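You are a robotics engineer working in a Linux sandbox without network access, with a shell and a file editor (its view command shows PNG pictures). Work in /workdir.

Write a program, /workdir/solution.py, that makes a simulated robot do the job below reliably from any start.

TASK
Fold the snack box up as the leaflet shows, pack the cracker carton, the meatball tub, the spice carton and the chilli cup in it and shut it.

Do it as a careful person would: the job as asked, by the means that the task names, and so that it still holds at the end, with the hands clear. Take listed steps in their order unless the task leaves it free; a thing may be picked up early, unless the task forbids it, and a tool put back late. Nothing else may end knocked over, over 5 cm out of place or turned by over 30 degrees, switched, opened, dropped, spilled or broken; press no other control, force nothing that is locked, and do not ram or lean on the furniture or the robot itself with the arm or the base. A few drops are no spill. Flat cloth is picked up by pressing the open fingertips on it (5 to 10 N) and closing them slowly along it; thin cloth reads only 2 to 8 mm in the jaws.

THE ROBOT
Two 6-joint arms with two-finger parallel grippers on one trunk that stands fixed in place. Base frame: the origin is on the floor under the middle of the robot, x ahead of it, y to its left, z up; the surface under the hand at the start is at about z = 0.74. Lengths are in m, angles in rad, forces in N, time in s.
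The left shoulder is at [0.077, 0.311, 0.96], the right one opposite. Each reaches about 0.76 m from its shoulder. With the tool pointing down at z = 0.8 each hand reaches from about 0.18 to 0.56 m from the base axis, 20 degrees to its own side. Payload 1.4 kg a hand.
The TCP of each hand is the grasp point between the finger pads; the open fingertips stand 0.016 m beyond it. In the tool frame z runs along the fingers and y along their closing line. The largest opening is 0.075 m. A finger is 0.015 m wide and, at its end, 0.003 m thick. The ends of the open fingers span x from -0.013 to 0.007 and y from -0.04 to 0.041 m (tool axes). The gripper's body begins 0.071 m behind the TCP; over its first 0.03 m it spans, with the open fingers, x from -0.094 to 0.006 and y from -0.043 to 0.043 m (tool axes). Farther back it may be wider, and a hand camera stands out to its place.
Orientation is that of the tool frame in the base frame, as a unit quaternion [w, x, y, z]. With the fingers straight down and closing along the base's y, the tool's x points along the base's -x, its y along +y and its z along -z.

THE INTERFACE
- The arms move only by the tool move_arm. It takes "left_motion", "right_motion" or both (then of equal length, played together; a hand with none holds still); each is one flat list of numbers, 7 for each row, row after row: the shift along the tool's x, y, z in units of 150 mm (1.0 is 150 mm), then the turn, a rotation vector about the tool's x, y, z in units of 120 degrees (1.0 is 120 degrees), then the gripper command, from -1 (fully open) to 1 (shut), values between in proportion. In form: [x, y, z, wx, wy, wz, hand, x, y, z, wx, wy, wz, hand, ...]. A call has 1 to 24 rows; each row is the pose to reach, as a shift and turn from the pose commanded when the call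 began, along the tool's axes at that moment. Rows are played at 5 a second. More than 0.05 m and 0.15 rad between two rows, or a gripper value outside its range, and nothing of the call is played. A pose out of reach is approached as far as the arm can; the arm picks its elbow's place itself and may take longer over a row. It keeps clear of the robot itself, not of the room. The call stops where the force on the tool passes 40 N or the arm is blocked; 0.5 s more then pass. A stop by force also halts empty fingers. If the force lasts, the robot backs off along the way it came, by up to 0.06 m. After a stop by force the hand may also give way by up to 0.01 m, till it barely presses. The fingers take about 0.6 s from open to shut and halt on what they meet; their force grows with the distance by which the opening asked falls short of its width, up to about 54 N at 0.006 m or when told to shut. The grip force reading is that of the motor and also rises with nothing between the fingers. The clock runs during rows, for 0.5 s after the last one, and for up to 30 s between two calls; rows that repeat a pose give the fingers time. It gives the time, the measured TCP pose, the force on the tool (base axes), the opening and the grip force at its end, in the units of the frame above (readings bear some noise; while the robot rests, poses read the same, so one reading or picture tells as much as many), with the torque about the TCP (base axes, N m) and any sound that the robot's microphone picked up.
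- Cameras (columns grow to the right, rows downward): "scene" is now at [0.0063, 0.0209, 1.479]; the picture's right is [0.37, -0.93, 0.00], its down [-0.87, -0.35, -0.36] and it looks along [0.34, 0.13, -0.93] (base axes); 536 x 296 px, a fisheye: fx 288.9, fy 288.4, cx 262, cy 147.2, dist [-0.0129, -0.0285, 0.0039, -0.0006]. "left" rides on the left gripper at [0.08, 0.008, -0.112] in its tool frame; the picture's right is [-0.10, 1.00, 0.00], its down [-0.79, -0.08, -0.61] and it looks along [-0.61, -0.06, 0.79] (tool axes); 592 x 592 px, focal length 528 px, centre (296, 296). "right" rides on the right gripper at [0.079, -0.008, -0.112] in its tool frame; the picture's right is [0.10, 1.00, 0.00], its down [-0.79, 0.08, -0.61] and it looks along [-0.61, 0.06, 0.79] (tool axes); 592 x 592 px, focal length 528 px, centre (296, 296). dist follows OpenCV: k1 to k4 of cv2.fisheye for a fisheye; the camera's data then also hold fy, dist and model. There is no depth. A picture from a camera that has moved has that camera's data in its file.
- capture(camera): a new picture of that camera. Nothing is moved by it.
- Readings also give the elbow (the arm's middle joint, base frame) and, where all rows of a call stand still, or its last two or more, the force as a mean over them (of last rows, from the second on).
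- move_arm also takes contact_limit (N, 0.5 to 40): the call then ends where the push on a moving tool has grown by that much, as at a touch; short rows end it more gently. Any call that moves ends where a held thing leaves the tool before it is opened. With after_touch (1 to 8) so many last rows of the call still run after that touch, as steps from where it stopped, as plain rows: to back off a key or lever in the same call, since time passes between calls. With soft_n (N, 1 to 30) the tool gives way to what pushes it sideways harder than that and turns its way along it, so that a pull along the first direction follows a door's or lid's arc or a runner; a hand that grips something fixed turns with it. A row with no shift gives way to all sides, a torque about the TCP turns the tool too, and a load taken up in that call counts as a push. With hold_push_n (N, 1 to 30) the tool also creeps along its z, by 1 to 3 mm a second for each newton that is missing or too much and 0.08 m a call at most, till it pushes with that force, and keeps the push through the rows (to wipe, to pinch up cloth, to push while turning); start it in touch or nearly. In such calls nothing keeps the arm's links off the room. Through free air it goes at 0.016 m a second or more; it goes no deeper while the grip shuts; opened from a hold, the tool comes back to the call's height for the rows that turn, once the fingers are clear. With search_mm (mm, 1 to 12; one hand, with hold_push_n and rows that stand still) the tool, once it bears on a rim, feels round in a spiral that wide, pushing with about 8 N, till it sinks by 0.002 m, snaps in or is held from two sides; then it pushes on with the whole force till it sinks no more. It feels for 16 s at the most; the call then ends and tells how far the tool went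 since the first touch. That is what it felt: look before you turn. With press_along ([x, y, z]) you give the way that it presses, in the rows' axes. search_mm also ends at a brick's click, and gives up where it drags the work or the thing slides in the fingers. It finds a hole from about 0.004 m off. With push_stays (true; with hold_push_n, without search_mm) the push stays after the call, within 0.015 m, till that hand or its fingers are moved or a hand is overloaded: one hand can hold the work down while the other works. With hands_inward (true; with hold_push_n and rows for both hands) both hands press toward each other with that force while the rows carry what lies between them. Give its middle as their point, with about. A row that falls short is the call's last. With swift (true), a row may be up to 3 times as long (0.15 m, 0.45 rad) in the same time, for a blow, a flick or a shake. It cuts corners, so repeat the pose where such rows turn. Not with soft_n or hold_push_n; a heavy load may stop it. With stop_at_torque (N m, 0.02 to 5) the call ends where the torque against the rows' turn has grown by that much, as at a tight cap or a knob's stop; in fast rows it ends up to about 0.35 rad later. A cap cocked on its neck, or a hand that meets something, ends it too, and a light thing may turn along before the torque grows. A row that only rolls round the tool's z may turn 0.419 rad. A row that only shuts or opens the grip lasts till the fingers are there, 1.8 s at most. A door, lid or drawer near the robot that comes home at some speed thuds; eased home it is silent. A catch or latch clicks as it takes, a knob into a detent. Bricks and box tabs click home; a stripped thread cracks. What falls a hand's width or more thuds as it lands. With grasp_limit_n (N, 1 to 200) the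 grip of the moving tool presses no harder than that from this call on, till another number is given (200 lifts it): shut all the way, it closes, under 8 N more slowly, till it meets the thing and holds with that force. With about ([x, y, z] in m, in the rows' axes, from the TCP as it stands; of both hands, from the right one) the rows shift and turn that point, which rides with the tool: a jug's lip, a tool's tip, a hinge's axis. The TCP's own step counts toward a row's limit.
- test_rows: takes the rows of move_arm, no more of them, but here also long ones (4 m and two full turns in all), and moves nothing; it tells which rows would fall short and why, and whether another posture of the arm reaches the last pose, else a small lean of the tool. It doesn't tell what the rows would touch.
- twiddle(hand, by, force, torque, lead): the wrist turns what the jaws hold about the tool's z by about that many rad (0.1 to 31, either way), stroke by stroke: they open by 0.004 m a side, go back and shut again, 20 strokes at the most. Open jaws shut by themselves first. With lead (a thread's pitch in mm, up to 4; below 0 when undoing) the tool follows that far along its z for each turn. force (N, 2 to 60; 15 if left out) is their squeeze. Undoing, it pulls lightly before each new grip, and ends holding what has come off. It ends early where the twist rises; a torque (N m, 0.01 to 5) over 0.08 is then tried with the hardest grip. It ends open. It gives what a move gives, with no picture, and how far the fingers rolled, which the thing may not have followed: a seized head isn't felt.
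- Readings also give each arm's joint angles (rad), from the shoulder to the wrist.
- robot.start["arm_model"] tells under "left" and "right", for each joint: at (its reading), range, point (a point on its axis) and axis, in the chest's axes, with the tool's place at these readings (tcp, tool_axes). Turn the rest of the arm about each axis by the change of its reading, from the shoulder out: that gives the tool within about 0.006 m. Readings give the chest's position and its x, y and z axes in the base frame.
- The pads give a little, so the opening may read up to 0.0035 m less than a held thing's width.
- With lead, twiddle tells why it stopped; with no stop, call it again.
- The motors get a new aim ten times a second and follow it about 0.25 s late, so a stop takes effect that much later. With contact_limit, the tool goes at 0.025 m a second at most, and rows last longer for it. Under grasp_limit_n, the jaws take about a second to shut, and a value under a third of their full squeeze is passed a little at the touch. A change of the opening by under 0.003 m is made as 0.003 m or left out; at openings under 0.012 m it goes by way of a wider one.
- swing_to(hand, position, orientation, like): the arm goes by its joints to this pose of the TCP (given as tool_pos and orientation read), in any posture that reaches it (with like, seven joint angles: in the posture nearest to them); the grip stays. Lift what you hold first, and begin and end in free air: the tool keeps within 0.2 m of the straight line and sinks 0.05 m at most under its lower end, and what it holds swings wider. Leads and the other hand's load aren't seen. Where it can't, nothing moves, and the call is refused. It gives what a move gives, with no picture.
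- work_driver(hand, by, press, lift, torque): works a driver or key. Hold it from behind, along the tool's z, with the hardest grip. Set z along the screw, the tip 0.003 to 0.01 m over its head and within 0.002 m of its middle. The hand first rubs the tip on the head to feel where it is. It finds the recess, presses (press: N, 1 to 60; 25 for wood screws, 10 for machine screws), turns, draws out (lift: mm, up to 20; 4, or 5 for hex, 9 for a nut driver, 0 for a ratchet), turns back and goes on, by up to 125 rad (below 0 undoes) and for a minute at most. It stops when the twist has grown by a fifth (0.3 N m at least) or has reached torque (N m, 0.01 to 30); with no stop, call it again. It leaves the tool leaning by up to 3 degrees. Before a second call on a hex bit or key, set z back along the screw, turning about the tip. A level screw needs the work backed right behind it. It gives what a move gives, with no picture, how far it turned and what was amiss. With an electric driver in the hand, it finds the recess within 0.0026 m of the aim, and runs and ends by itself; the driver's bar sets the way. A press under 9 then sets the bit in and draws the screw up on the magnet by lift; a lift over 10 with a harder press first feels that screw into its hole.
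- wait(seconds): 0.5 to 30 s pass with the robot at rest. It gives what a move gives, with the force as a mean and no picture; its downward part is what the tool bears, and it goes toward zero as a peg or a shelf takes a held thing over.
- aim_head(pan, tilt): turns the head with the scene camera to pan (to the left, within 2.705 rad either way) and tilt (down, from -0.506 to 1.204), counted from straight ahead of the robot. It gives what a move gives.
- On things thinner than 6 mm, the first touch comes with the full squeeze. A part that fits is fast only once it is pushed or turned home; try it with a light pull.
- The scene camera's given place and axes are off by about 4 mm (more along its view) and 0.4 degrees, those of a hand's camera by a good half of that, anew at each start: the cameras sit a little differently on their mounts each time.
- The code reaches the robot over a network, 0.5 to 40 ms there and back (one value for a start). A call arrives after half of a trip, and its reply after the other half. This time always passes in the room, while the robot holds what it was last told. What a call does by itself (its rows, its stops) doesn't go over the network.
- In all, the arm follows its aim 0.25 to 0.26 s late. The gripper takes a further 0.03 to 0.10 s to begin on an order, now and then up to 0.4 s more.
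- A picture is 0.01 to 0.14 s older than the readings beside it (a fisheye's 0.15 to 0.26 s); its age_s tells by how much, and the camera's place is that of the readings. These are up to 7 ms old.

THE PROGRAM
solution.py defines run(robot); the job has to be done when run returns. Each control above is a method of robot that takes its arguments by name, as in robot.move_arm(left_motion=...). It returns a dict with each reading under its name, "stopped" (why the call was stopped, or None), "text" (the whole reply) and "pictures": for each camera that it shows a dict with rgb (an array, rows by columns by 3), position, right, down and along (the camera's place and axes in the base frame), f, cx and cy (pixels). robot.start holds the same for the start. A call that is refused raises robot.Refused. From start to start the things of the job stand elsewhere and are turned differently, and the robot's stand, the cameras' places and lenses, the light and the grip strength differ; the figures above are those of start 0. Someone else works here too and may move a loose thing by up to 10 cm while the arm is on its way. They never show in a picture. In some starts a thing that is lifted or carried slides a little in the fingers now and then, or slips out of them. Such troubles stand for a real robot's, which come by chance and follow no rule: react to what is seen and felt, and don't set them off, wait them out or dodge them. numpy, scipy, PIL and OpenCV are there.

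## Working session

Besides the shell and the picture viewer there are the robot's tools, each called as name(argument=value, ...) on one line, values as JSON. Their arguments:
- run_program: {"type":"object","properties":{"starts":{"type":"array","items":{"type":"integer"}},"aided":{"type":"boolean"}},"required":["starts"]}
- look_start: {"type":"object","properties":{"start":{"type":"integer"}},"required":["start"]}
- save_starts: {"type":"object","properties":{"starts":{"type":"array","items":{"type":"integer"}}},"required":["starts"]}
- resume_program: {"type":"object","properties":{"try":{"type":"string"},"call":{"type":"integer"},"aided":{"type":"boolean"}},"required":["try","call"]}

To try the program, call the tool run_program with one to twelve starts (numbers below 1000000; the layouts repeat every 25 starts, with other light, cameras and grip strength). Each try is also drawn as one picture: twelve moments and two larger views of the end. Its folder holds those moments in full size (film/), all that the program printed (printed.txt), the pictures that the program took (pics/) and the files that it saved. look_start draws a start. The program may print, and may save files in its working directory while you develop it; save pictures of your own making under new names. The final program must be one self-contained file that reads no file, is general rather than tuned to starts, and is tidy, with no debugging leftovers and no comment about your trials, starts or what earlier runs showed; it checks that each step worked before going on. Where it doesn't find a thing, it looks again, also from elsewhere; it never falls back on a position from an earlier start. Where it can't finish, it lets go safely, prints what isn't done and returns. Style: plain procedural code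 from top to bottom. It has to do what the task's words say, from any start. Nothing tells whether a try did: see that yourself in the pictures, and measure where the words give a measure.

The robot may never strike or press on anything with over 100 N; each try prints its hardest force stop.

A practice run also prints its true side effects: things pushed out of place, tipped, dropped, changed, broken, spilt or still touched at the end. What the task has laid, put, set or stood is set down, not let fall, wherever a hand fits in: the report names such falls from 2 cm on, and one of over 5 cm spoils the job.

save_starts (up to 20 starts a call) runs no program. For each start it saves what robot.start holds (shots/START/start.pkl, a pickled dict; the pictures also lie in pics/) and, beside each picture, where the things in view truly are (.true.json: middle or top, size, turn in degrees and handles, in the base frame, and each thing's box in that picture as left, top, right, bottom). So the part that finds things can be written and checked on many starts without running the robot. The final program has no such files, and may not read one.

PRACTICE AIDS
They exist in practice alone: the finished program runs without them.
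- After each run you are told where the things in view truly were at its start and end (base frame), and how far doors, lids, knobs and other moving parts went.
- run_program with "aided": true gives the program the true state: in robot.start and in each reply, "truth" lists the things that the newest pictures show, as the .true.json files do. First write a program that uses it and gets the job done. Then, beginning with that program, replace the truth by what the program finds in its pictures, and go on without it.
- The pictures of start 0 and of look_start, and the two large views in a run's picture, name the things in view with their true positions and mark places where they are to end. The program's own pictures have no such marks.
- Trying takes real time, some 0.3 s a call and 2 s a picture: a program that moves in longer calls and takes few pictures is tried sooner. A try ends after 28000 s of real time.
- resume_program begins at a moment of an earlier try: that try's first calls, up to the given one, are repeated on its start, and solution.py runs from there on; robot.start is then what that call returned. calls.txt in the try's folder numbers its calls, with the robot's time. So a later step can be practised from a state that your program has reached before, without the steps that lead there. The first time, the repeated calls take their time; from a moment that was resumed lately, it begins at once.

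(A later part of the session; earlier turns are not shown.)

run_program(starts=[62,55,1017,1014,1016,1021,1022,1024], aided=true)

```text
start 62: the program ran to its end; ended at 418 s after 193 calls; force stops 0; side effects: snack crackers broken; picture: runs/123_start62/film.png
truly, at the start (base frame, m): snack box middle [0.384, -0.107, 0.741], turned 177.0 degrees; cracker carton middle [0.383, 0.253, 0.761], turned 102.0 degrees; snack box inside top [0.384, -0.109, 0.743], turned 177.0 degrees; meatball tub middle [0.596, 0.238, 0.762], turned 102.0 degrees; spice carton middle [0.469, 0.211, 0.76], turned 102.0 degrees; chilli cup middle [0.517, 0.298, 0.761], turned 102.0 degrees; snack box right side middle [0.268, -0.101, 0.741], turned to 0.0 degrees (shut 90.0, open 0.0); snack box front wall middle [0.39, -0.001, 0.741], turned to -0.0 degrees (shut 90.0, open 0.0); snack box right front ear middle [0.274, 0.006, 0.741], turned to -0.0 degrees (shut 90.0, open 0.0); snack box wall top middle [0.392, 0.027, 0.741], turned to -0.0 degrees (shut 90.0, open 0.0); snack box back wall middle [0.379, -0.213, 0.741], turned to -0.0 degrees (shut 90.0, open 0.0); snack box right back ear middle [0.263, -0.207, 0.741], turned to 0.0 degrees (shut 90.0, open 0.0); snack box inner wall middle [0.393, 0.054, 0.741], turned to 0.0 degrees (shut 90.0, open 0.0); snack box left side middle [0.5, -0.113, 0.741], turned to 0.0 degrees (shut 90.0, open 0.0); goods board middle [0.491, 0.251, 0.746], turned 102.0 degrees; snack box left front ear middle [0.506, -0.006, 0.741], turned to -0.0 degrees (shut 90.0, open 0.0)
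truly, at the end (base frame, m): snack box middle [0.384, -0.107, 0.741], turned 177.0 degrees; cracker carton middle [0.381, 0.252, 0.761], turned 102.0 degrees; snack box inside top [0.384, -0.109, 0.743], turned 177.0 degrees; meatball tub middle [0.596, 0.238, 0.762], turned 102.0 degrees; spice carton middle [0.469, 0.211, 0.76], turned 102.0 degrees; chilli cup middle [0.517, 0.298, 0.761], turned 102.0 degrees; goods board middle [0.491, 0.251, 0.746], turned 102.0 degrees; snack box inner wall middle [0.393, 0.054, 0.741], turned to 0.0 degrees (shut 90.0, open 0.0); snack box wall top middle [0.392, 0.027, 0.741], turned to -0.0 degrees (shut 90.0, open 0.0); snack box front wall middle [0.39, -0.001, 0.741], turned to -0.0 degrees (shut 90.0, open 0.0); snack box right front ear middle [0.274, 0.006, 0.741], turned to -0.0 degrees (shut 90.0, open 0.0); snack box left front ear middle [0.506, -0.006, 0.741], turned to -0.0 degrees (shut 90.0, open 0.0); snack box lid flap middle [0.368, -0.411, 0.741], turned to 0.0 degrees (shut 90.0, open 0.0); snack box right lid wing middle [0.267, -0.312, 0.741], turned to 0.0 degrees (shut 90.0, open 0.0); snack box right side middle [0.268, -0.101, 0.741], turned to 0.0 degrees (shut 90.0, open 0.0); snack box left side middle [0.5, -0.113, 0.741], turned to 0.0 degrees (shut 90.0, open 0.0)
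truly, parts that move: snack box right side turns from 90 (shut) to 0 (open) degrees: 0 at the start, 0 to 0 on the way, 0 at the end; snack box front wall turns from 90 (shut) to 0 (open) degrees: -0 at the start, -0 to -0 on the way, -0 at the end; snack box right front ear turns from 90 (shut) to 0 (open) degrees: -0 at the start, -0 to -0 on the way, -0 at the end; snack box wall top turns from 90 (shut) to 0 (open) degrees: -0 at the start, -0 to -0 on the way, -0 at the end; snack box back wall turns from 90 (shut) to 0 (open) degrees: -0 at the start, -0 to -0 on the way, -0 at the end; snack box right back ear turns from 90 (shut) to 0 (open) degrees: 0 at the start, 0 to 0 on the way, 0 at the end; snack box inner wall turns from 90 (shut) to 0 (open) degrees: 0 at the start, 0 to 0 on the way, 0 at the end; snack box left side turns from 90 (shut) to 0 (open) degrees: 0 at the start, 0 to 0 on the way, 0 at the end

start 55: the program ran to its end; ended at 343 s after 153 calls; force stops 0; side effects: snack crackers broken; picture: runs/123_start55/film.png
truly, at the start (base frame, m): snack box middle [0.527, -0.183, 0.741], turned 151.0 degrees; cracker carton middle [0.509, 0.14, 0.761], turned 173.0 degrees; meatball tub middle [0.593, 0.336, 0.762], turned 173.0 degrees; spice carton middle [0.578, 0.207, 0.76], turned 173.0 degrees; chilli cup middle [0.511, 0.281, 0.761], turned 173.0 degrees; snack box right side middle [0.426, -0.127, 0.741], turned to 0.0 degrees (shut 90.0, open 0.0); snack box right back ear middle [0.375, -0.219, 0.741], turned to 0.0 degrees (shut 90.0, open 0.0); snack box right front ear middle [0.478, -0.033, 0.741], turned to -0.0 degrees (shut 90.0, open 0.0); goods board middle [0.547, 0.241, 0.746], turned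 173.0 degrees; snack box right lid wing middle [0.333, -0.316, 0.741], turned to 0.0 degrees (shut 90.0, open 0.0); snack box back wall middle [0.476, -0.276, 0.741], turned to -0.0 degrees (shut 90.0, open 0.0); snack box front wall middle [0.579, -0.09, 0.741], turned to -0.0 degrees (shut 90.0, open 0.0); snack box wall top middle [0.592, -0.065, 0.741], turned to -0.0 degrees (shut 90.0, open 0.0); snack box lid middle [0.427, -0.364, 0.741], turned to 0.0 degrees (shut 90.0, open 0.0); snack box inner wall middle [0.606, -0.041, 0.741], turned to 0.0 degrees (shut 90.0, open 0.0)
truly, at the end (base frame, m): snack box middle [0.527, -0.183, 0.741], turned 151.0 degrees; cracker carton middle [0.58, 0.137, 0.761], turned 175.0 degrees; snack box inside top [0.527, -0.184, 0.743], turned 151.0 degrees; meatball tub middle [0.593, 0.336, 0.762], turned 173.0 degrees; spice carton middle [0.578, 0.207, 0.76], turned 173.0 degrees; chilli cup middle [0.511, 0.281, 0.761], turned 173.0 degrees; goods board middle [0.547, 0.241, 0.746], turned 173.0 degrees; snack box inner wall middle [0.606, -0.041, 0.741], turned to 0.0 degrees (shut 90.0, open 0.0); snack box right front ear middle [0.478, -0.033, 0.741], turned to -0.0 degrees (shut 90.0, open 0.0); snack box wall top middle [0.592, -0.065, 0.741], turned to -0.0 degrees (shut 90.0, open 0.0); snack box front wall middle [0.579, -0.09, 0.741], turned to -0.0 degrees (shut 90.0, open 0.0); snack box right side middle [0.426, -0.127, 0.741], turned to 0.0 degrees (shut 90.0, open 0.0); snack box left front ear middle [0.681, -0.145, 0.741], turned to -0.0 degrees (shut 90.0, open 0.0); snack box lid flap middle [0.38, -0.449, 0.741], turned to 0.0 degrees (shut 90.0, open 0.0); snack box left side middle [0.629,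 -0.239, 0.741], turned to 0.0 degrees (shut 90.0, open 0.0); snack box leaflet middle [0.802, -0.196, 0.873], turned -96.0 degrees
truly, parts that move: snack box right side turns from 90 (shut) to 0 (open) degrees: 0 at the start, 0 to 0 on the way, 0 at the end; snack box right back ear turns from 90 (shut) to 0 (open) degrees: 0 at the start, 0 to 0 on the way, 0 at the end; snack box right front ear turns from 90 (shut) to 0 (open) degrees: -0 at the start, -0 to -0 on the way, -0 at the end; snack box right lid wing turns from 90 (shut) to 0 (open) degrees: 0 at the start, 0 to 0 on the way, 0 at the end; snack box back wall turns from 90 (shut) to 0 (open) degrees: -0 at the start, -0 to -0 on the way, -0 at the end; snack box front wall turns from 90 (shut) to 0 (open) degrees: -0 at the start, -0 to -0 on the way, -0 at the end; snack box wall top turns from 90 (shut) to 0 (open) degrees: -0 at the start, -0 to -0 on the way, -0 at the end; snack box lid turns from 90 (shut) to 0 (open) degrees: 0 at the start, 0 to 0 on the way, 0 at the end

start 1017: the program ran to its end; ended at 406 s after 185 calls; force stops 0; side effects: snack crackers broken; picture: runs/123_start1017/film.png
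truly, at the start (base frame, m): snack box middle [0.393, -0.135, 0.741], turned 160.0 degrees; cracker carton middle [0.394, 0.13, 0.761], turned 150.0 degrees; snack box inside top [0.392, -0.137, 0.743], turned 160.0 degrees; meatball tub middle [0.547, 0.278, 0.762], turned 150.0 degrees; spice carton middle [0.483, 0.165, 0.76], turned 150.0 degrees; chilli cup middle [0.45, 0.259, 0.761], turned 150.0 degrees; snack box right side middle [0.284, -0.095, 0.741], turned to -0.0 degrees (shut 90.0, open 0.0); snack box right front ear middle [0.321, 0.006, 0.741], turned to -0.0 degrees (shut 90.0, open 0.0); snack box right back ear middle [0.248, -0.194, 0.741], turned to 0.0 degrees (shut 90.0, open 0.0); snack box front wall middle [0.429, -0.035, 0.741], turned to -0.0 degrees (shut 90.0, open 0.0); snack box wall top middle [0.439, -0.009, 0.741], turned to -0.0 degrees (shut 90.0, open 0.0); snack box back wall middle [0.356, -0.235, 0.741], turned to -0.0 degrees (shut 90.0, open 0.0); snack box inner wall middle [0.448, 0.017, 0.741], turned to -0.0 degrees (shut 90.0, open 0.0); snack box right lid wing middle [0.221, -0.296, 0.741], turned to 0.0 degrees (shut 90.0, open 0.0); snack box left side middle [0.502, -0.175, 0.741], turned to 0.0 degrees (shut 90.0, open 0.0); snack box left front ear middle [0.539, -0.074, 0.741], turned to -0.0 degrees (shut 90.0, open 0.0)
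truly, at the end (base frame, m): snack box middle [0.393, -0.135, 0.741], turned 160.0 degrees; cracker carton middle [0.428, 0.138, 0.761], turned 149.0 degrees; snack box inside top [0.392, -0.137, 0.743], turned 160.0 degrees; meatball tub middle [0.547, 0.278, 0.762], turned 150.0 degrees; spice carton middle [0.483, 0.165, 0.76], turned 150.0 degrees; chilli cup middle [0.45, 0.259, 0.761], turned 150.0 degrees; goods board middle [0.468, 0.209, 0.746], turned 150.0 degrees; snack box inner wall middle [0.448, 0.017, 0.741], turned to -0.0 degrees (shut 90.0, open 0.0); snack box wall top middle [0.439, -0.009, 0.741], turned to -0.0 degrees (shut 90.0, open 0.0); snack box right front ear middle [0.321, 0.006, 0.741], turned to -0.0 degrees (shut 90.0, open 0.0); snack box front wall middle [0.429, -0.035, 0.741], turned to -0.0 degrees (shut 90.0, open 0.0); snack box left front ear middle [0.539, -0.074, 0.741], turned to -0.0 degrees (shut 90.0, open 0.0); snack box right side middle [0.284, -0.095, 0.741], turned to -0.0 degrees (shut 90.0, open 0.0); snack box lid flap middle [0.288, -0.42, 0.741], turned to 0.0 degrees (shut 90.0, open 0.0); snack box left side middle [0.502, -0.175, 0.741], turned to 0.0 degrees (shut 90.0, open 0.0); snack box right back ear middle [0.248, -0.194, 0.741], turned to 0.0 degrees (shut 90.0, open 0.0)
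truly, parts that move: snack box right side turns from 90 (shut) to 0 (open) degrees: -0 at the start, -0 to -0 on the way, -0 at the end; snack box right front ear turns from 90 (shut) to 0 (open) degrees: -0 at the start, -0 to -0 on the way, -0 at the end; snack box right back ear turns from 90 (shut) to 0 (open) degrees: 0 at the start, 0 to 0 on the way, 0 at the end; snack box front wall turns from 90 (shut) to 0 (open) degrees: -0 at the start, -0 to -0 on the way, -0 at the end; snack box wall top turns from 90 (shut) to 0 (open) degrees: -0 at the start, -0 to -0 on the way, -0 at the end; snack box back wall turns from 90 (shut) to 0 (open) degrees: -0 at the start, -0 to -0 on the way, -0 at the end; snack box inner wall turns from 90 (shut) to 0 (open) degrees: -0 at the start, -0 to -0 on the way, -0 at the end; snack box right lid wing turns from 90 (shut) to 0 (open) degrees: 0 at the start, 0 to 0 on the way, 0 at the end

start 1014: the program ran to its end; ended at 394 s after 180 calls; force stops 0; side effects: none; picture: runs/123_start1014/film.png
truly, at the start (base frame, m): snack box middle [0.461, -0.065, 0.742], turned -166.0 degrees; cracker carton middle [0.386, 0.268, 0.761], turned 76.0 degrees; snack box inside top [0.461, -0.066, 0.743], turned -166.0 degrees; meatball tub middle [0.57, 0.159, 0.763], turned 76.0 degrees; spice carton middle [0.444, 0.191, 0.761], turned 76.0 degrees; chilli cup middle [0.526, 0.247, 0.761], turned 76.0 degrees; snack box right side middle [0.348, -0.092, 0.742], turned to -0.0 degrees (shut 90.0, open 0.0); snack box right front ear middle [0.322, 0.012, 0.742], turned to -0.0 degrees (shut 90.0, open 0.0); snack box right back ear middle [0.373, -0.195, 0.742], turned to 0.0 degrees (shut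 90.0, open 0.0); goods board middle [0.482, 0.217, 0.746], turned 76.0 degrees; snack box inner wall middle [0.422, 0.092, 0.742], turned to -0.0 degrees (shut 90.0, open 0.0); snack box front wall middle [0.435, 0.039, 0.742], turned to -0.0 degrees (shut 90.0, open 0.0); snack box wall top middle [0.429, 0.066, 0.742], turned to -0.0 degrees (shut 90.0, open 0.0); snack box back wall middle [0.486, -0.168, 0.742], turned to 0.0 degrees (shut 90.0, open 0.0); snack box right lid wing middle [0.408, -0.294, 0.742], turned to -0.0 degrees (shut 90.0, open 0.0); snack box left front ear middle [0.548, 0.067, 0.742], turned to 0.0 degrees (shut 90.0, open 0.0)
truly, at the end (base frame, m): snack box middle [0.461, -0.065, 0.742], turned -166.0 degrees; cracker carton middle [0.389, 0.276, 0.761], turned 76.0 degrees; snack box inside top [0.461, -0.066, 0.743], turned -166.0 degrees; meatball tub middle [0.57, 0.159, 0.763], turned 76.0 degrees; spice carton middle [0.444, 0.191, 0.761], turned 76.0 degrees; chilli cup middle [0.526, 0.247, 0.761], turned 76.0 degrees; goods board middle [0.482, 0.217, 0.746], turned 76.0 degrees; snack box inner wall middle [0.422, 0.092, 0.742], turned to -0.0 degrees (shut 90.0, open 0.0); snack box wall top middle [0.429, 0.066, 0.742], turned to -0.0 degrees (shut 90.0, open 0.0); snack box front wall middle [0.435, 0.039, 0.742], turned to 0.0 degrees (shut 90.0, open 0.0); snack box left front ear middle [0.548, 0.067, 0.742], turned to -0.0 degrees (shut 90.0, open 0.0); snack box right front ear middle [0.322, 0.012, 0.742], turned to -0.0 degrees (shut 90.0, open 0.0); snack box left side middle [0.573, -0.037, 0.742], turned to 0.0 degrees (shut 90.0, open 0.0); snack box right side middle [0.348, -0.092, 0.742], turned to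 -0.0 degrees (shut 90.0, open 0.0); snack box right lid wing middle [0.408, -0.294, 0.742], turned to -0.0 degrees (shut 90.0, open 0.0)
truly, parts that move: snack box right side turns from 90 (shut) to 0 (open) degrees: -0 at the start, -0 to -0 on the way, -0 at the end; snack box right front ear turns from 90 (shut) to 0 (open) degrees: -0 at the start, -0 to -0 on the way, -0 at the end; snack box right back ear turns from 90 (shut) to 0 (open) degrees: 0 at the start, 0 to 0 on the way, -0 at the end; snack box inner wall turns from 90 (shut) to 0 (open) degrees: -0 at the start, -0 to -0 on the way, -0 at the end; snack box front wall turns from 90 (shut) to 0 (open) degrees: -0 at the start, -0 to -0 on the way, 0 at the end; snack box wall top turns from 90 (shut) to 0 (open) degrees: -0 at the start, -0 to -0 on the way, -0 at the end; snack box back wall turns from 90 (shut) to 0 (open) degrees: 0 at the start, 0 to 0 on the way, -0 at the end; snack box right lid wing turns from 90 (shut) to 0 (open) degrees: -0 at the start, -0 to -0 on the way, -0 at the end

start 1016: the program ran to its end; ended at 396 s after 183 calls; force stops 0; side effects: none; picture: runs/123_start1016/film.png
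truly, at the start (base frame, m): snack box middle [0.37, -0.137, 0.741], turned 173.0 degrees; cracker carton middle [0.556, 0.17, 0.761], turned -83.0 degrees; snack box inside top [0.369, -0.139, 0.743], turned 173.0 degrees; meatball tub middle [0.346, 0.206, 0.762], turned -83.0 degrees; spice carton middle [0.475, 0.221, 0.76], turned -83.0 degrees; chilli cup middle [0.419, 0.139, 0.761], turned -83.0 degrees; snack box front wall middle [0.382, -0.032, 0.741], turned to -0.0 degrees (shut 90.0, open 0.0); snack box right side middle [0.254, -0.124, 0.741], turned to -0.0 degrees (shut 90.0, open 0.0); snack box right front ear middle [0.267, -0.017, 0.741], turned to -0.0 degrees (shut 90.0, open 0.0); snack box wall top middle [0.385, -0.004, 0.741], turned to -0.0 degrees (shut 90.0, open 0.0); snack box inner wall middle [0.388, 0.023, 0.741], turned to -0.0 degrees (shut 90.0, open 0.0); snack box back wall middle [0.357, -0.243, 0.741], turned to -0.0 degrees (shut 90.0, open 0.0); snack box right back ear middle [0.242, -0.229, 0.741], turned to 0.0 degrees (shut 90.0, open 0.0); snack box left side middle [0.485, -0.151, 0.741], turned to 0.0 degrees (shut 90.0, open 0.0); snack box left front ear middle [0.497, -0.044, 0.741], turned to -0.0 degrees (shut 90.0, open 0.0); snack box left back ear middle [0.473, -0.256, 0.741], turned to 0.0 degrees (shut 90.0, open 0.0)
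truly, at the end (base frame, m): snack box middle [0.37, -0.137, 0.741], turned 173.0 degrees; cracker carton middle [0.56, 0.169, 0.761], turned -83.0 degrees; snack box inside top [0.369, -0.139, 0.743], turned 173.0 degrees; meatball tub middle [0.346, 0.206, 0.762], turned -83.0 degrees; spice carton middle [0.475, 0.221, 0.76], turned -83.0 degrees; chilli cup middle [0.419, 0.139, 0.761], turned -83.0 degrees; goods board middle [0.449, 0.182, 0.746], turned -83.0 degrees; snack box left front ear middle [0.497, -0.044, 0.741], turned to -0.0 degrees (shut 90.0, open 0.0); snack box inner wall middle [0.388, 0.023, 0.741], turned to -0.0 degrees (shut 90.0, open 0.0); snack box wall top middle [0.385, -0.004, 0.741], turned to -0.0 degrees (shut 90.0, open 0.0); snack box front wall middle [0.382, -0.032, 0.741], turned to -0.0 degrees (shut 90.0, open 0.0); snack box lid flap middle [0.335, -0.439, 0.741], turned to 0.0 degrees (shut 90.0, open 0.0); snack box left side middle [0.485, -0.151, 0.741], turned to 0.0 degrees (shut 90.0, open 0.0); snack box right front ear middle [0.267, -0.017, 0.741], turned to -0.0 degrees (shut 90.0, open 0.0); snack box right lid wing middle [0.24, -0.334, 0.741], turned to 0.0 degrees (shut 90.0, open 0.0); snack box lid middle [0.346, -0.343, 0.741], turned to -0.0 degrees (shut 90.0, open 0.0)
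truly, parts that move: snack box front wall turns from 90 (shut) to 0 (open) degrees: -0 at the start, -0 to -0 on the way, -0 at the end; snack box right side turns from 90 (shut) to 0 (open) degrees: -0 at the start, -0 to -0 on the way, -0 at the end; snack box right front ear turns from 90 (shut) to 0 (open) degrees: -0 at the start, -0 to -0 on the way, -0 at the end; snack box wall top turns from 90 (shut) to 0 (open) degrees: -0 at the start, -0 to -0 on the way, -0 at the end; snack box inner wall turns from 90 (shut) to 0 (open) degrees: -0 at the start, -0 to -0 on the way, -0 at the end; snack box back wall turns from 90 (shut) to 0 (open) degrees: -0 at the start, -0 to -0 on the way, -0 at the end; snack box right back ear turns from 90 (shut) to 0 (open) degrees: 0 at the start, 0 to 0 on the way, 0 at the end; snack box left side turns from 90 (shut) to 0 (open) degrees: 0 at the start, 0 to 0 on the way, 0 at the end

start 1021: the program ran to its end; ended at 401 s after 187 calls; force stops 0; side effects: snack crackers broken; picture: runs/123_start1021/film.png
truly, at the start (base frame, m): snack box middle [0.438, -0.221, 0.741], turned 169.0 degrees; cracker carton middle [0.441, 0.057, 0.761], turned -162.0 degrees; snack box inside top [0.438, -0.223, 0.743], turned 169.0 degrees; meatball tub middle [0.434, 0.27, 0.762], turned -162.0 degrees; spice carton middle [0.475, 0.147, 0.76], turned -162.0 degrees; chilli cup middle [0.383, 0.185, 0.761], turned -162.0 degrees; snack box right side middle [0.325, -0.198, 0.741], turned to -0.0 degrees (shut 90.0, open 0.0); snack box right front ear middle [0.346, -0.093, 0.741], turned to -0.0 degrees (shut 90.0, open 0.0); snack box right back ear middle [0.304, -0.302, 0.741], turned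 to 0.0 degrees (shut 90.0, open 0.0); snack box front wall middle [0.46, -0.117, 0.741], turned to -0.0 degrees (shut 90.0, open 0.0); snack box wall top middle [0.465, -0.09, 0.741], turned to -0.0 degrees (shut 90.0, open 0.0); snack box inner wall middle [0.47, -0.063, 0.741], turned to 0.0 degrees (shut 90.0, open 0.0); snack box back wall middle [0.417, -0.325, 0.741], turned to -0.0 degrees (shut 90.0, open 0.0); snack box right lid wing middle [0.293, -0.406, 0.741], turned to 0.0 degrees (shut 90.0, open 0.0); snack box left side middle [0.552, -0.244, 0.741], turned to 0.0 degrees (shut 90.0, open 0.0); snack box left front ear middle [0.573, -0.139, 0.741], turned to -0.0 degrees (shut 90.0, open 0.0)
truly, at the end (base frame, m): snack box middle [0.438, -0.221, 0.741], turned 169.0 degrees; cracker carton middle [0.446, 0.062, 0.761], turned -162.0 degrees; snack box inside top [0.438, -0.223, 0.743], turned 169.0 degrees; meatball tub middle [0.434, 0.27, 0.762], turned -162.0 degrees; spice carton middle [0.475, 0.147, 0.76], turned -162.0 degrees; chilli cup middle [0.383, 0.185, 0.761], turned -162.0 degrees; goods board middle [0.432, 0.164, 0.746], turned -162.0 degrees; snack box inner wall middle [0.47, -0.063, 0.741], turned to 0.0 degrees (shut 90.0, open 0.0); snack box wall top middle [0.465, -0.09, 0.741], turned to -0.0 degrees (shut 90.0, open 0.0); snack box right front ear middle [0.346, -0.093, 0.741], turned to -0.0 degrees (shut 90.0, open 0.0); snack box front wall middle [0.46, -0.117, 0.741], turned to -0.0 degrees (shut 90.0, open 0.0); snack box left front ear middle [0.573, -0.139, 0.741], turned to -0.0 degrees (shut 90.0, open 0.0); snack box right side middle [0.325, -0.198, 0.741], turned to -0.0 degrees (shut 90.0, open 0.0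); snack box lid flap middle [0.378, -0.519, 0.741], turned to 0.0 degrees (shut 90.0, open 0.0); snack box right lid wing middle [0.293, -0.406, 0.741], turned to 0.0 degrees (shut 90.0, open 0.0); snack box left side middle [0.552, -0.244, 0.741], turned to 0.0 degrees (shut 90.0, open 0.0)
truly, parts that move: snack box right side turns from 90 (shut) to 0 (open) degrees: -0 at the start, -0 to -0 on the way, -0 at the end; snack box right front ear turns from 90 (shut) to 0 (open) degrees: -0 at the start, -0 to -0 on the way, -0 at the end; snack box right back ear turns from 90 (shut) to 0 (open) degrees: 0 at the start, 0 to 0 on the way, 0 at the end; snack box front wall turns from 90 (shut) to 0 (open) degrees: -0 at the start, -0 to -0 on the way, -0 at the end; snack box wall top turns from 90 (shut) to 0 (open) degrees: -0 at the start, -0 to -0 on the way, -0 at the end; snack box inner wall turns from 90 (shut) to 0 (open) degrees: 0 at the start, 0 to 0 on the way, 0 at the end; snack box back wall turns from 90 (shut) to 0 (open) degrees: -0 at the start, -0 to -0 on the way, -0 at the end; snack box right lid wing turns from 90 (shut) to 0 (open) degrees: 0 at the start, 0 to 0 on the way, 0 at the end

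start 1022: the program ran to its end; ended at 442 s after 199 calls; force stops 0; side effects: snack crackers broken; picture: runs/123_start1022/film.png
truly, at the start (base frame, m): snack box middle [0.485, -0.117, 0.741], turned 167.0 degrees; cracker carton middle [0.507, 0.205, 0.761], turned 142.0 degrees; snack box inside top [0.485, -0.119, 0.743], turned 167.0 degrees; meatball tub middle [0.681, 0.329, 0.762], turned 142.0 degrees; spice carton middle [0.6, 0.227, 0.76], turned 142.0 degrees; chilli cup middle [0.582, 0.324, 0.761], turned 142.0 degrees; snack box right side middle [0.372, -0.091, 0.741], turned to 0.0 degrees (shut 90.0, open 0.0); snack box right back ear middle [0.349, -0.194, 0.741], turned to 0.0 degrees (shut 90.0, open 0.0); snack box right front ear middle [0.396, 0.014, 0.741], turned to -0.0 degrees (shut 90.0, open 0.0); snack box back wall middle [0.462, -0.22, 0.741], turned to -0.0 degrees (shut 90.0, open 0.0); snack box front wall middle [0.509, -0.013, 0.741], turned to -0.0 degrees (shut 90.0, open 0.0); snack box right lid wing middle [0.335, -0.298, 0.741], turned to 0.0 degrees (shut 90.0, open 0.0); snack box wall top middle [0.515, 0.014, 0.741], turned to -0.0 degrees (shut 90.0, open 0.0); snack box inner wall middle [0.522, 0.041, 0.741], turned to -0.0 degrees (shut 90.0, open 0.0); goods board middle [0.592, 0.272, 0.746], turned 142.0 degrees; snack box lid middle [0.439, -0.319, 0.741], turned to 0.0 degrees (shut 90.0, open 0.0)
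truly, at the end (base frame, m): snack box middle [0.485, -0.117, 0.741], turned 167.0 degrees; cracker carton middle [0.512, 0.208, 0.761], turned 141.0 degrees; snack box inside top [0.485, -0.119, 0.743], turned 167.0 degrees; meatball tub middle [0.681, 0.329, 0.762], turned 142.0 degrees; spice carton middle [0.6, 0.227, 0.76], turned 142.0 degrees; chilli cup middle [0.582, 0.324, 0.761], turned 142.0 degrees; goods board middle [0.592, 0.272, 0.746], turned 142.0 degrees; snack box inner wall middle [0.522, 0.041, 0.741], turned to -0.0 degrees (shut 90.0, open 0.0); snack box wall top middle [0.515, 0.014, 0.741], turned to -0.0 degrees (shut 90.0, open 0.0); snack box front wall middle [0.509, -0.013, 0.741], turned to -0.0 degrees (shut 90.0, open 0.0); snack box right front ear middle [0.396, 0.014, 0.741], turned to -0.0 degrees (shut 90.0, open 0.0); snack box left front ear middle [0.623, -0.038, 0.741], turned to -0.0 degrees (shut 90.0, open 0.0); snack box right side middle [0.372, -0.091, 0.741], turned to 0.0 degrees (shut 90.0, open 0.0); snack box left side middle [0.599, -0.143, 0.741], turned to 0.0 degrees (shut 90.0, open 0.0); snack box lid flap middle [0.417, -0.413, 0.741], turned to 0.0 degrees (shut 90.0, open 0.0); snack box right lid wing middle [0.335, -0.298, 0.741], turned to 0.0 degrees (shut 90.0, open 0.0)
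truly, parts that move: snack box right side turns from 90 (shut) to 0 (open) degrees: 0 at the start, 0 to 0 on the way, 0 at the end; snack box right back ear turns from 90 (shut) to 0 (open) degrees: 0 at the start, 0 to 0 on the way, 0 at the end; snack box right front ear turns from 90 (shut) to 0 (open) degrees: -0 at the start, -0 to -0 on the way, -0 at the end; snack box back wall turns from 90 (shut) to 0 (open) degrees: -0 at the start, -0 to -0 on the way, -0 at the end; snack box front wall turns from 90 (shut) to 0 (open) degrees: -0 at the start, -0 to -0 on the way, -0 at the end; snack box right lid wing turns from 90 (shut) to 0 (open) degrees: 0 at the start, 0 to 0 on the way, 0 at the end; snack box wall top turns from 90 (shut) to 0 (open) degrees: -0 at the start, -0 to -0 on the way, -0 at the end; snack box inner wall turns from 90 (shut) to 0 (open) degrees: -0 at the start, -0 to -0 on the way, -0 at the end

start 1024: the program ran to its end; ended at 401 s after 182 calls; force stops 0; side effects: none; picture: runs/123_start1024/film.png
truly, at the start (base frame, m): snack box middle [0.42, -0.139, 0.741], turned -168.0 degrees; cracker carton middle [0.324, 0.212, 0.761], turned 93.0 degrees; snack box inside top [0.421, -0.141, 0.743], turned -168.0 degrees; meatball tub middle [0.531, 0.161, 0.762], turned 93.0 degrees; spice carton middle [0.402, 0.155, 0.76], turned 93.0 degrees; chilli cup middle [0.463, 0.233, 0.761], turned 93.0 degrees; snack box right front ear middle [0.284, -0.059, 0.741], turned to -0.0 degrees (shut 90.0, open 0.0); goods board middle [0.43, 0.192, 0.746], turned 93.0 degrees; snack box right side middle [0.307, -0.164, 0.741], turned to 0.0 degrees (shut 90.0, open 0.0); snack box front wall middle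 [0.398, -0.035, 0.741], turned to -0.0 degrees (shut 90.0, open 0.0); snack box wall top middle [0.392, -0.008, 0.741], turned to -0.0 degrees (shut 90.0, open 0.0); snack box inner wall middle [0.386, 0.019, 0.741], turned to 0.0 degrees (shut 90.0, open 0.0); snack box right back ear middle [0.329, -0.267, 0.741], turned to 0.0 degrees (shut 90.0, open 0.0); snack box back wall middle [0.443, -0.243, 0.741], turned to -0.0 degrees (shut 90.0, open 0.0); snack box left front ear middle [0.511, -0.01, 0.741], turned to -0.0 degrees (shut 90.0, open 0.0); snack box left side middle [0.534, -0.115, 0.741], turned to 0.0 degrees (shut 90.0, open 0.0)
truly, at the end (base frame, m): snack box middle [0.42, -0.139, 0.741], turned -168.0 degrees; cracker carton middle [0.327, 0.204, 0.761], turned 91.0 degrees; snack box inside top [0.421, -0.141, 0.743], turned -168.0 degrees; meatball tub middle [0.531, 0.161, 0.762], turned 93.0 degrees; spice carton middle [0.402, 0.155, 0.76], turned 93.0 degrees; goods board middle [0.43, 0.192, 0.746], turned 93.0 degrees; snack box inner wall middle [0.386, 0.019, 0.741], turned to 0.0 degrees (shut 90.0, open 0.0); snack box wall top middle [0.392, -0.008, 0.741], turned to -0.0 degrees (shut 90.0, open 0.0); snack box front wall middle [0.398, -0.035, 0.741], turned to -0.0 degrees (shut 90.0, open 0.0); snack box right front ear middle [0.284, -0.059, 0.741], turned to -0.0 degrees (shut 90.0, open 0.0); snack box left front ear middle [0.511, -0.01, 0.741], turned to -0.0 degrees (shut 90.0, open 0.0); snack box right lid wing middle [0.361, -0.367, 0.741], turned to 0.0 degrees (shut 90.0, open 0.0); snack box right side middle [0.307, -0.164, 0.741], turned to 0.0 degrees (shut 90.0, open 0.0); snack box left side middle [0.534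, -0.115, 0.741], turned to 0.0 degrees (shut 90.0, open 0.0); snack box lid flap middle [0.484, -0.436, 0.741], turned to 0.0 degrees (shut 90.0, open 0.0); snack box right back ear middle [0.329, -0.267, 0.741], turned to 0.0 degrees (shut 90.0, open 0.0)
truly, parts that move: snack box right front ear turns from 90 (shut) to 0 (open) degrees: -0 at the start, -0 to -0 on the way, -0 at the end; snack box right side turns from 90 (shut) to 0 (open) degrees: 0 at the start, 0 to 0 on the way, 0 at the end; snack box front wall turns from 90 (shut) to 0 (open) degrees: -0 at the start, -0 to -0 on the way, -0 at the end; snack box wall top turns from 90 (shut) to 0 (open) degrees: -0 at the start, -0 to -0 on the way, -0 at the end; snack box inner wall turns from 90 (shut) to 0 (open) degrees: 0 at the start, 0 to 0 on the way, 0 at the end; snack box right back ear turns from 90 (shut) to 0 (open) degrees: 0 at the start, 0 to 0 on the way, 0 at the end; snack box back wall turns from 90 (shut) to 0 (open) degrees: -0 at the start, -0 to -0 on the way, -0 at the end; snack box left front ear turns from 90 (shut) to 0 (open) degrees: -0 at the start, -0 to -0 on the way, -0 at the end
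```

```bash
cd /workdir; for d in runs/123_*; do echo == $d; grep -v "cal \|survey\|sight\|END" $d/log.txt | cut -c1-230; done
```

```text
== runs/123_start1014
mode 2 44 10
span 44 42.3(10) 42.6(8) 42.2(10) 42.3(9) 42.6(7) 42.0(12) 42.1(12) 42.5(8) 42.3(9) 42.6(8) 42.3(8) 42.6(6) 42.3(9) 42.3(9) 
span 44 42.6(7) 42.3(8) 42.3(10) 42.3(9) 42.6(7) 42.3(9) 42.7(7) 42.2(10) 42.3(9) 42.3(9) 42.2(10) 42.3(10) 42.5(9) 42.2(9) 
span 44 42.5(8) 42.3(9) 42.6(7) 42.3(10) 42.3(9) 42.6(7) 42.3(9) 42.6(7) 42.2(10) 42.3(9) 42.6(8) 42.3(9) 42.2(10) 42.3(9) 
span 44 42.5(8) 42.2(11) 42.5(8) 42.3(10) 42.2(10) 42.5(8) 42.2(10) 42.3(10) 42.6(7) 42.7(6) 42.3(8) 42.3(9) 42.1(11) 42.3(10) 
== runs/123_start1016
mode 6 3.5 14
span 44 42.2(13) 42.3(12) 42.6(9) 42.6(8) 42.5(9) 42.5(9) 42.3(12) 42.3(10) 42.5(10) 42.3(11) 42.2(12) 42.2(13) 42.5(9) 42.2(11) 
span 44 42.1(13) 42.5(9) 42.3(11) 42.2(12) 42.3(11) 42.5(9) 42.5(9) 42.3(12) 42.2(13) 42.3(10) 42.2(12) 42.3(11) 42.2(12) 42.2(13) 
span 44 42.2(13) 42.3(11) 42.5(10) 42.3(12) 42.5(10) 42.5(9) 42.5(9) 42.1(13) 42.2(13) 42.2(12) 42.5(10) 42.5(9) 42.6(9) 42.3(10) 
span 44 42.2(13) 42.2(13) 42.6(8) 42.3(11) 42.5(10) 42.3(11) 42.3(11) 42.3(11) 42.5(9) 42.5(9) 42.3(10) 42.3(11) 42.5(10) 42.3(12) 
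== runs/123_start1017
mode 1 3.5 200
span 44 41.8(12) 41.8(12) 42.0(8) 42.0(10) 41.8(12) 41.8(12) 42.3(8) 42.0(10) 41.5(12) 42.0(8) 42.0(10) 42.0(10) 42.0(10) 
  >> 74  heard: crack

  >> 74  stopped in row 5 (left hand): the held thing left the tool; the commanded pose is now the measured one
40.3(0) 
span 66 63.5(8) 64.0(7) 63.5(10) 63.8(8) 63.5(6) 63.5(6) 63.5(5) 63.3(7) 63.5(6) 63.3(7) 63.3(7) 63.3(7) 63.3(7) 63.3(7) 
span 66 63.5(6) 63.5(6) 63.3(6) 63.3(6) 63.5(6) 63.3(6) 63.3(6) 63.3(6) 63.3(6) 63.5(6) 63.3(6) 63.3(7) 63.5(6) 63.3(7) 
span 66 63.3(6) 63.3(6) 63.5(6) 63.3(7) 63.3(6) 63.3(6) 63.3(7) 63.5(6) 63.3(7) 63.3(6) 63.3(6) 63.5(6) 63.3(6) 63.5(5) 
== runs/123_start1021
mode 7 3 7.5
span 44 42.5(10) 42.5(10) 42.5(9) 42.5(7) 42.9(7) 42.9(6) 42.9(6) 42.5(9) 42.5(10) 42.5(7) 
  >> 65  stopped in row 11 (left hand): the held thing left the tool; the commanded pose is now the measured one
41.7(6) 41.3(10) 
  >> 72  heard: crack

  >> 72  stopped in row 9 (left hand): the held thing left the tool; the commanded pose is now the measured one
41.3(0) 42.5(0) 
span 44 42.5(0) 42.5(0) 40.6(0) 42.5(0) 42.5(0) 41.7(0) 42.5(0) 41.7(0) 40.6(0) 40.6(0) 40.6(0) 41.7(0) 42.5(0) 42.5(0) 
span 44 40.2(0) 40.2(0) 41.3(0) 41.3(0) 40.2(0) 41.7(0) 41.7(0) 41.7(0) 41.7(0) 40.6(0) 42.5(0) 40.2(0) 41.0(0) 40.2(0) 
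span 44 40.6(0) 42.5(0) 41.7(0) 40.6(0) 41.7(0) 41.7(0) 40.6(0) 42.5(0) 41.3(0) 40.6(0) 40.6(0) 40.6(0) 42.5(0) 42.5(0) 
== runs/123_start1022
mode 3 3 7.5
span 44 42.2(10) 42.4(9) 42.6(6) 
  >> 56  heard: crack

  >> 56  stopped in row 11 (left hand): the held thing left the tool; the commanded pose is now the measured one
40.7(0) 40.7(0) 40.7(0) 40.7(0) 40.7(0) 41.6(0) 42.8(0) 40.7(0) 42.8(0) 42.8(0) 41.0(0) 
span 66 64.0(8) 64.2(7) 64.2(7) 63.6(11) 63.8(8) 64.2(7) 63.6(10) 63.6(10) 64.0(8) 64.0(8) 
  >> 112  stopped in row 8 (left hand): the held thing left the tool; the commanded pose is now the measured one
63.1(0) 63.1(0) 61.9(0) 63.3(0) 
span 66 63.1(0) 61.9(0) 63.1(0) 61.9(0) 63.1(0) 63.1(0) 63.3(0) 63.3(0) 63.1(0) 61.9(0) 63.1(0) 63.1(0) 63.1(0) 63.3(0) 
span 66 63.1(0) 63.1(0) 61.9(0) 61.9(0) 63.1(0) 63.1(0) 63.1(0) 61.9(0) 64.0(0) 63.1(0) 63.1(0) 61.9(0) 64.0(0) 61.9(0) 
== runs/123_start1024
mode 4 44 7.5
span 44 42.4(10) 42.6(8) 42.5(9) 42.6(7) 42.6(6) 42.8(5) 42.8(6) 42.3(10) 42.6(8) 42.3(10) 42.6(8) 42.3(10) 42.6(7) 42.4(9) 
span 44 42.5(7) 42.3(9) 42.3(9) 42.3(9) 42.3(9) 42.1(8) 42.1(9) 42.3(7) 42.1(9) 42.3(8) 42.4(6) 42.3(7) 42.1(9) 42.0(8) 
span 44 42.3(7) 42.0(10) 42.0(9) 42.0(9) 42.3(7) 42.1(8) 42.0(9) 42.3(8) 42.0(10) 42.0(9) 42.3(7) 42.3(6) 41.9(10) 41.9(10) 
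span 44 41.9(10) 42.3(7) 42.0(9) 41.9(10) 42.1(7) 42.3(6) 42.4(6) 42.0(8) 41.9(9) 42.1(8) 42.4(6) 42.0(9) 42.3(7) 41.9(10) 
== runs/123_start55
mode 0 44 7.5
span 44 42.5(8) 42.7(7) 42.0(11) 42.3(7) 42.2(9) 42.2(10) 42.2(9) 42.3(8) 42.5(6) 42.2(8) 42.2(9) 
  >> 73  heard: crack
36.7(16) 37.6(6) 36.9(10) 
span 44 37.6(5) 37.6(6) 37.6(5) 37.6(6) 37.1(10) 37.2(8) 36.6(8) 36.7(6) 36.7(6) 36.6(9) 36.7(7) 36.7(7) 36.4(9) 36.4(9) 
span 44 36.6(9) 36.4(6) 36.0(7) 36.0(6) 35.7(10) 35.7(7) 35.4(8) 35.5(6) 35.2(10) 35.2(7) 35.0(9) 35.2(7) 35.4(7) 34.8(10) 
== runs/123_start62
mode 5 3.5 200
span 44 
  >> 46  heard: crack

  >> 46  stopped in row 4 (left hand): the held thing left the tool; the commanded pose is now the measured one
40.3(0) 40.3(0) 40.3(0) 40.3(0) 40.3(0) 40.3(0) 40.3(0) 40.3(0) 40.3(0) 40.3(0) 40.3(0) 40.3(0) 40.3(0) 40.3(0) 
span 44 40.3(0) 40.3(0) 40.3(0) 40.3(0) 40.3(0) 40.3(0) 40.3(0) 40.3(0) 40.3(0) 40.3(0) 40.3(0) 40.3(0) 40.3(0) 40.3(0) 
span 44 40.3(0) 40.3(0) 40.3(0) 40.3(0) 40.3(0) 40.3(0) 40.3(0) 40.3(0) 40.3(0) 40.3(0) 40.3(0) 40.3(0) 40.3(0) 40.3(0) 
span 44 40.9(0) 40.9(0) 40.9(0) 40.9(0) 40.9(0) 40.9(0) 40.9(0) 40.9(0) 40.9(0) 40.9(0) 40.9(0) 40.9(0) 40.9(0) 40.9(0) 
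```

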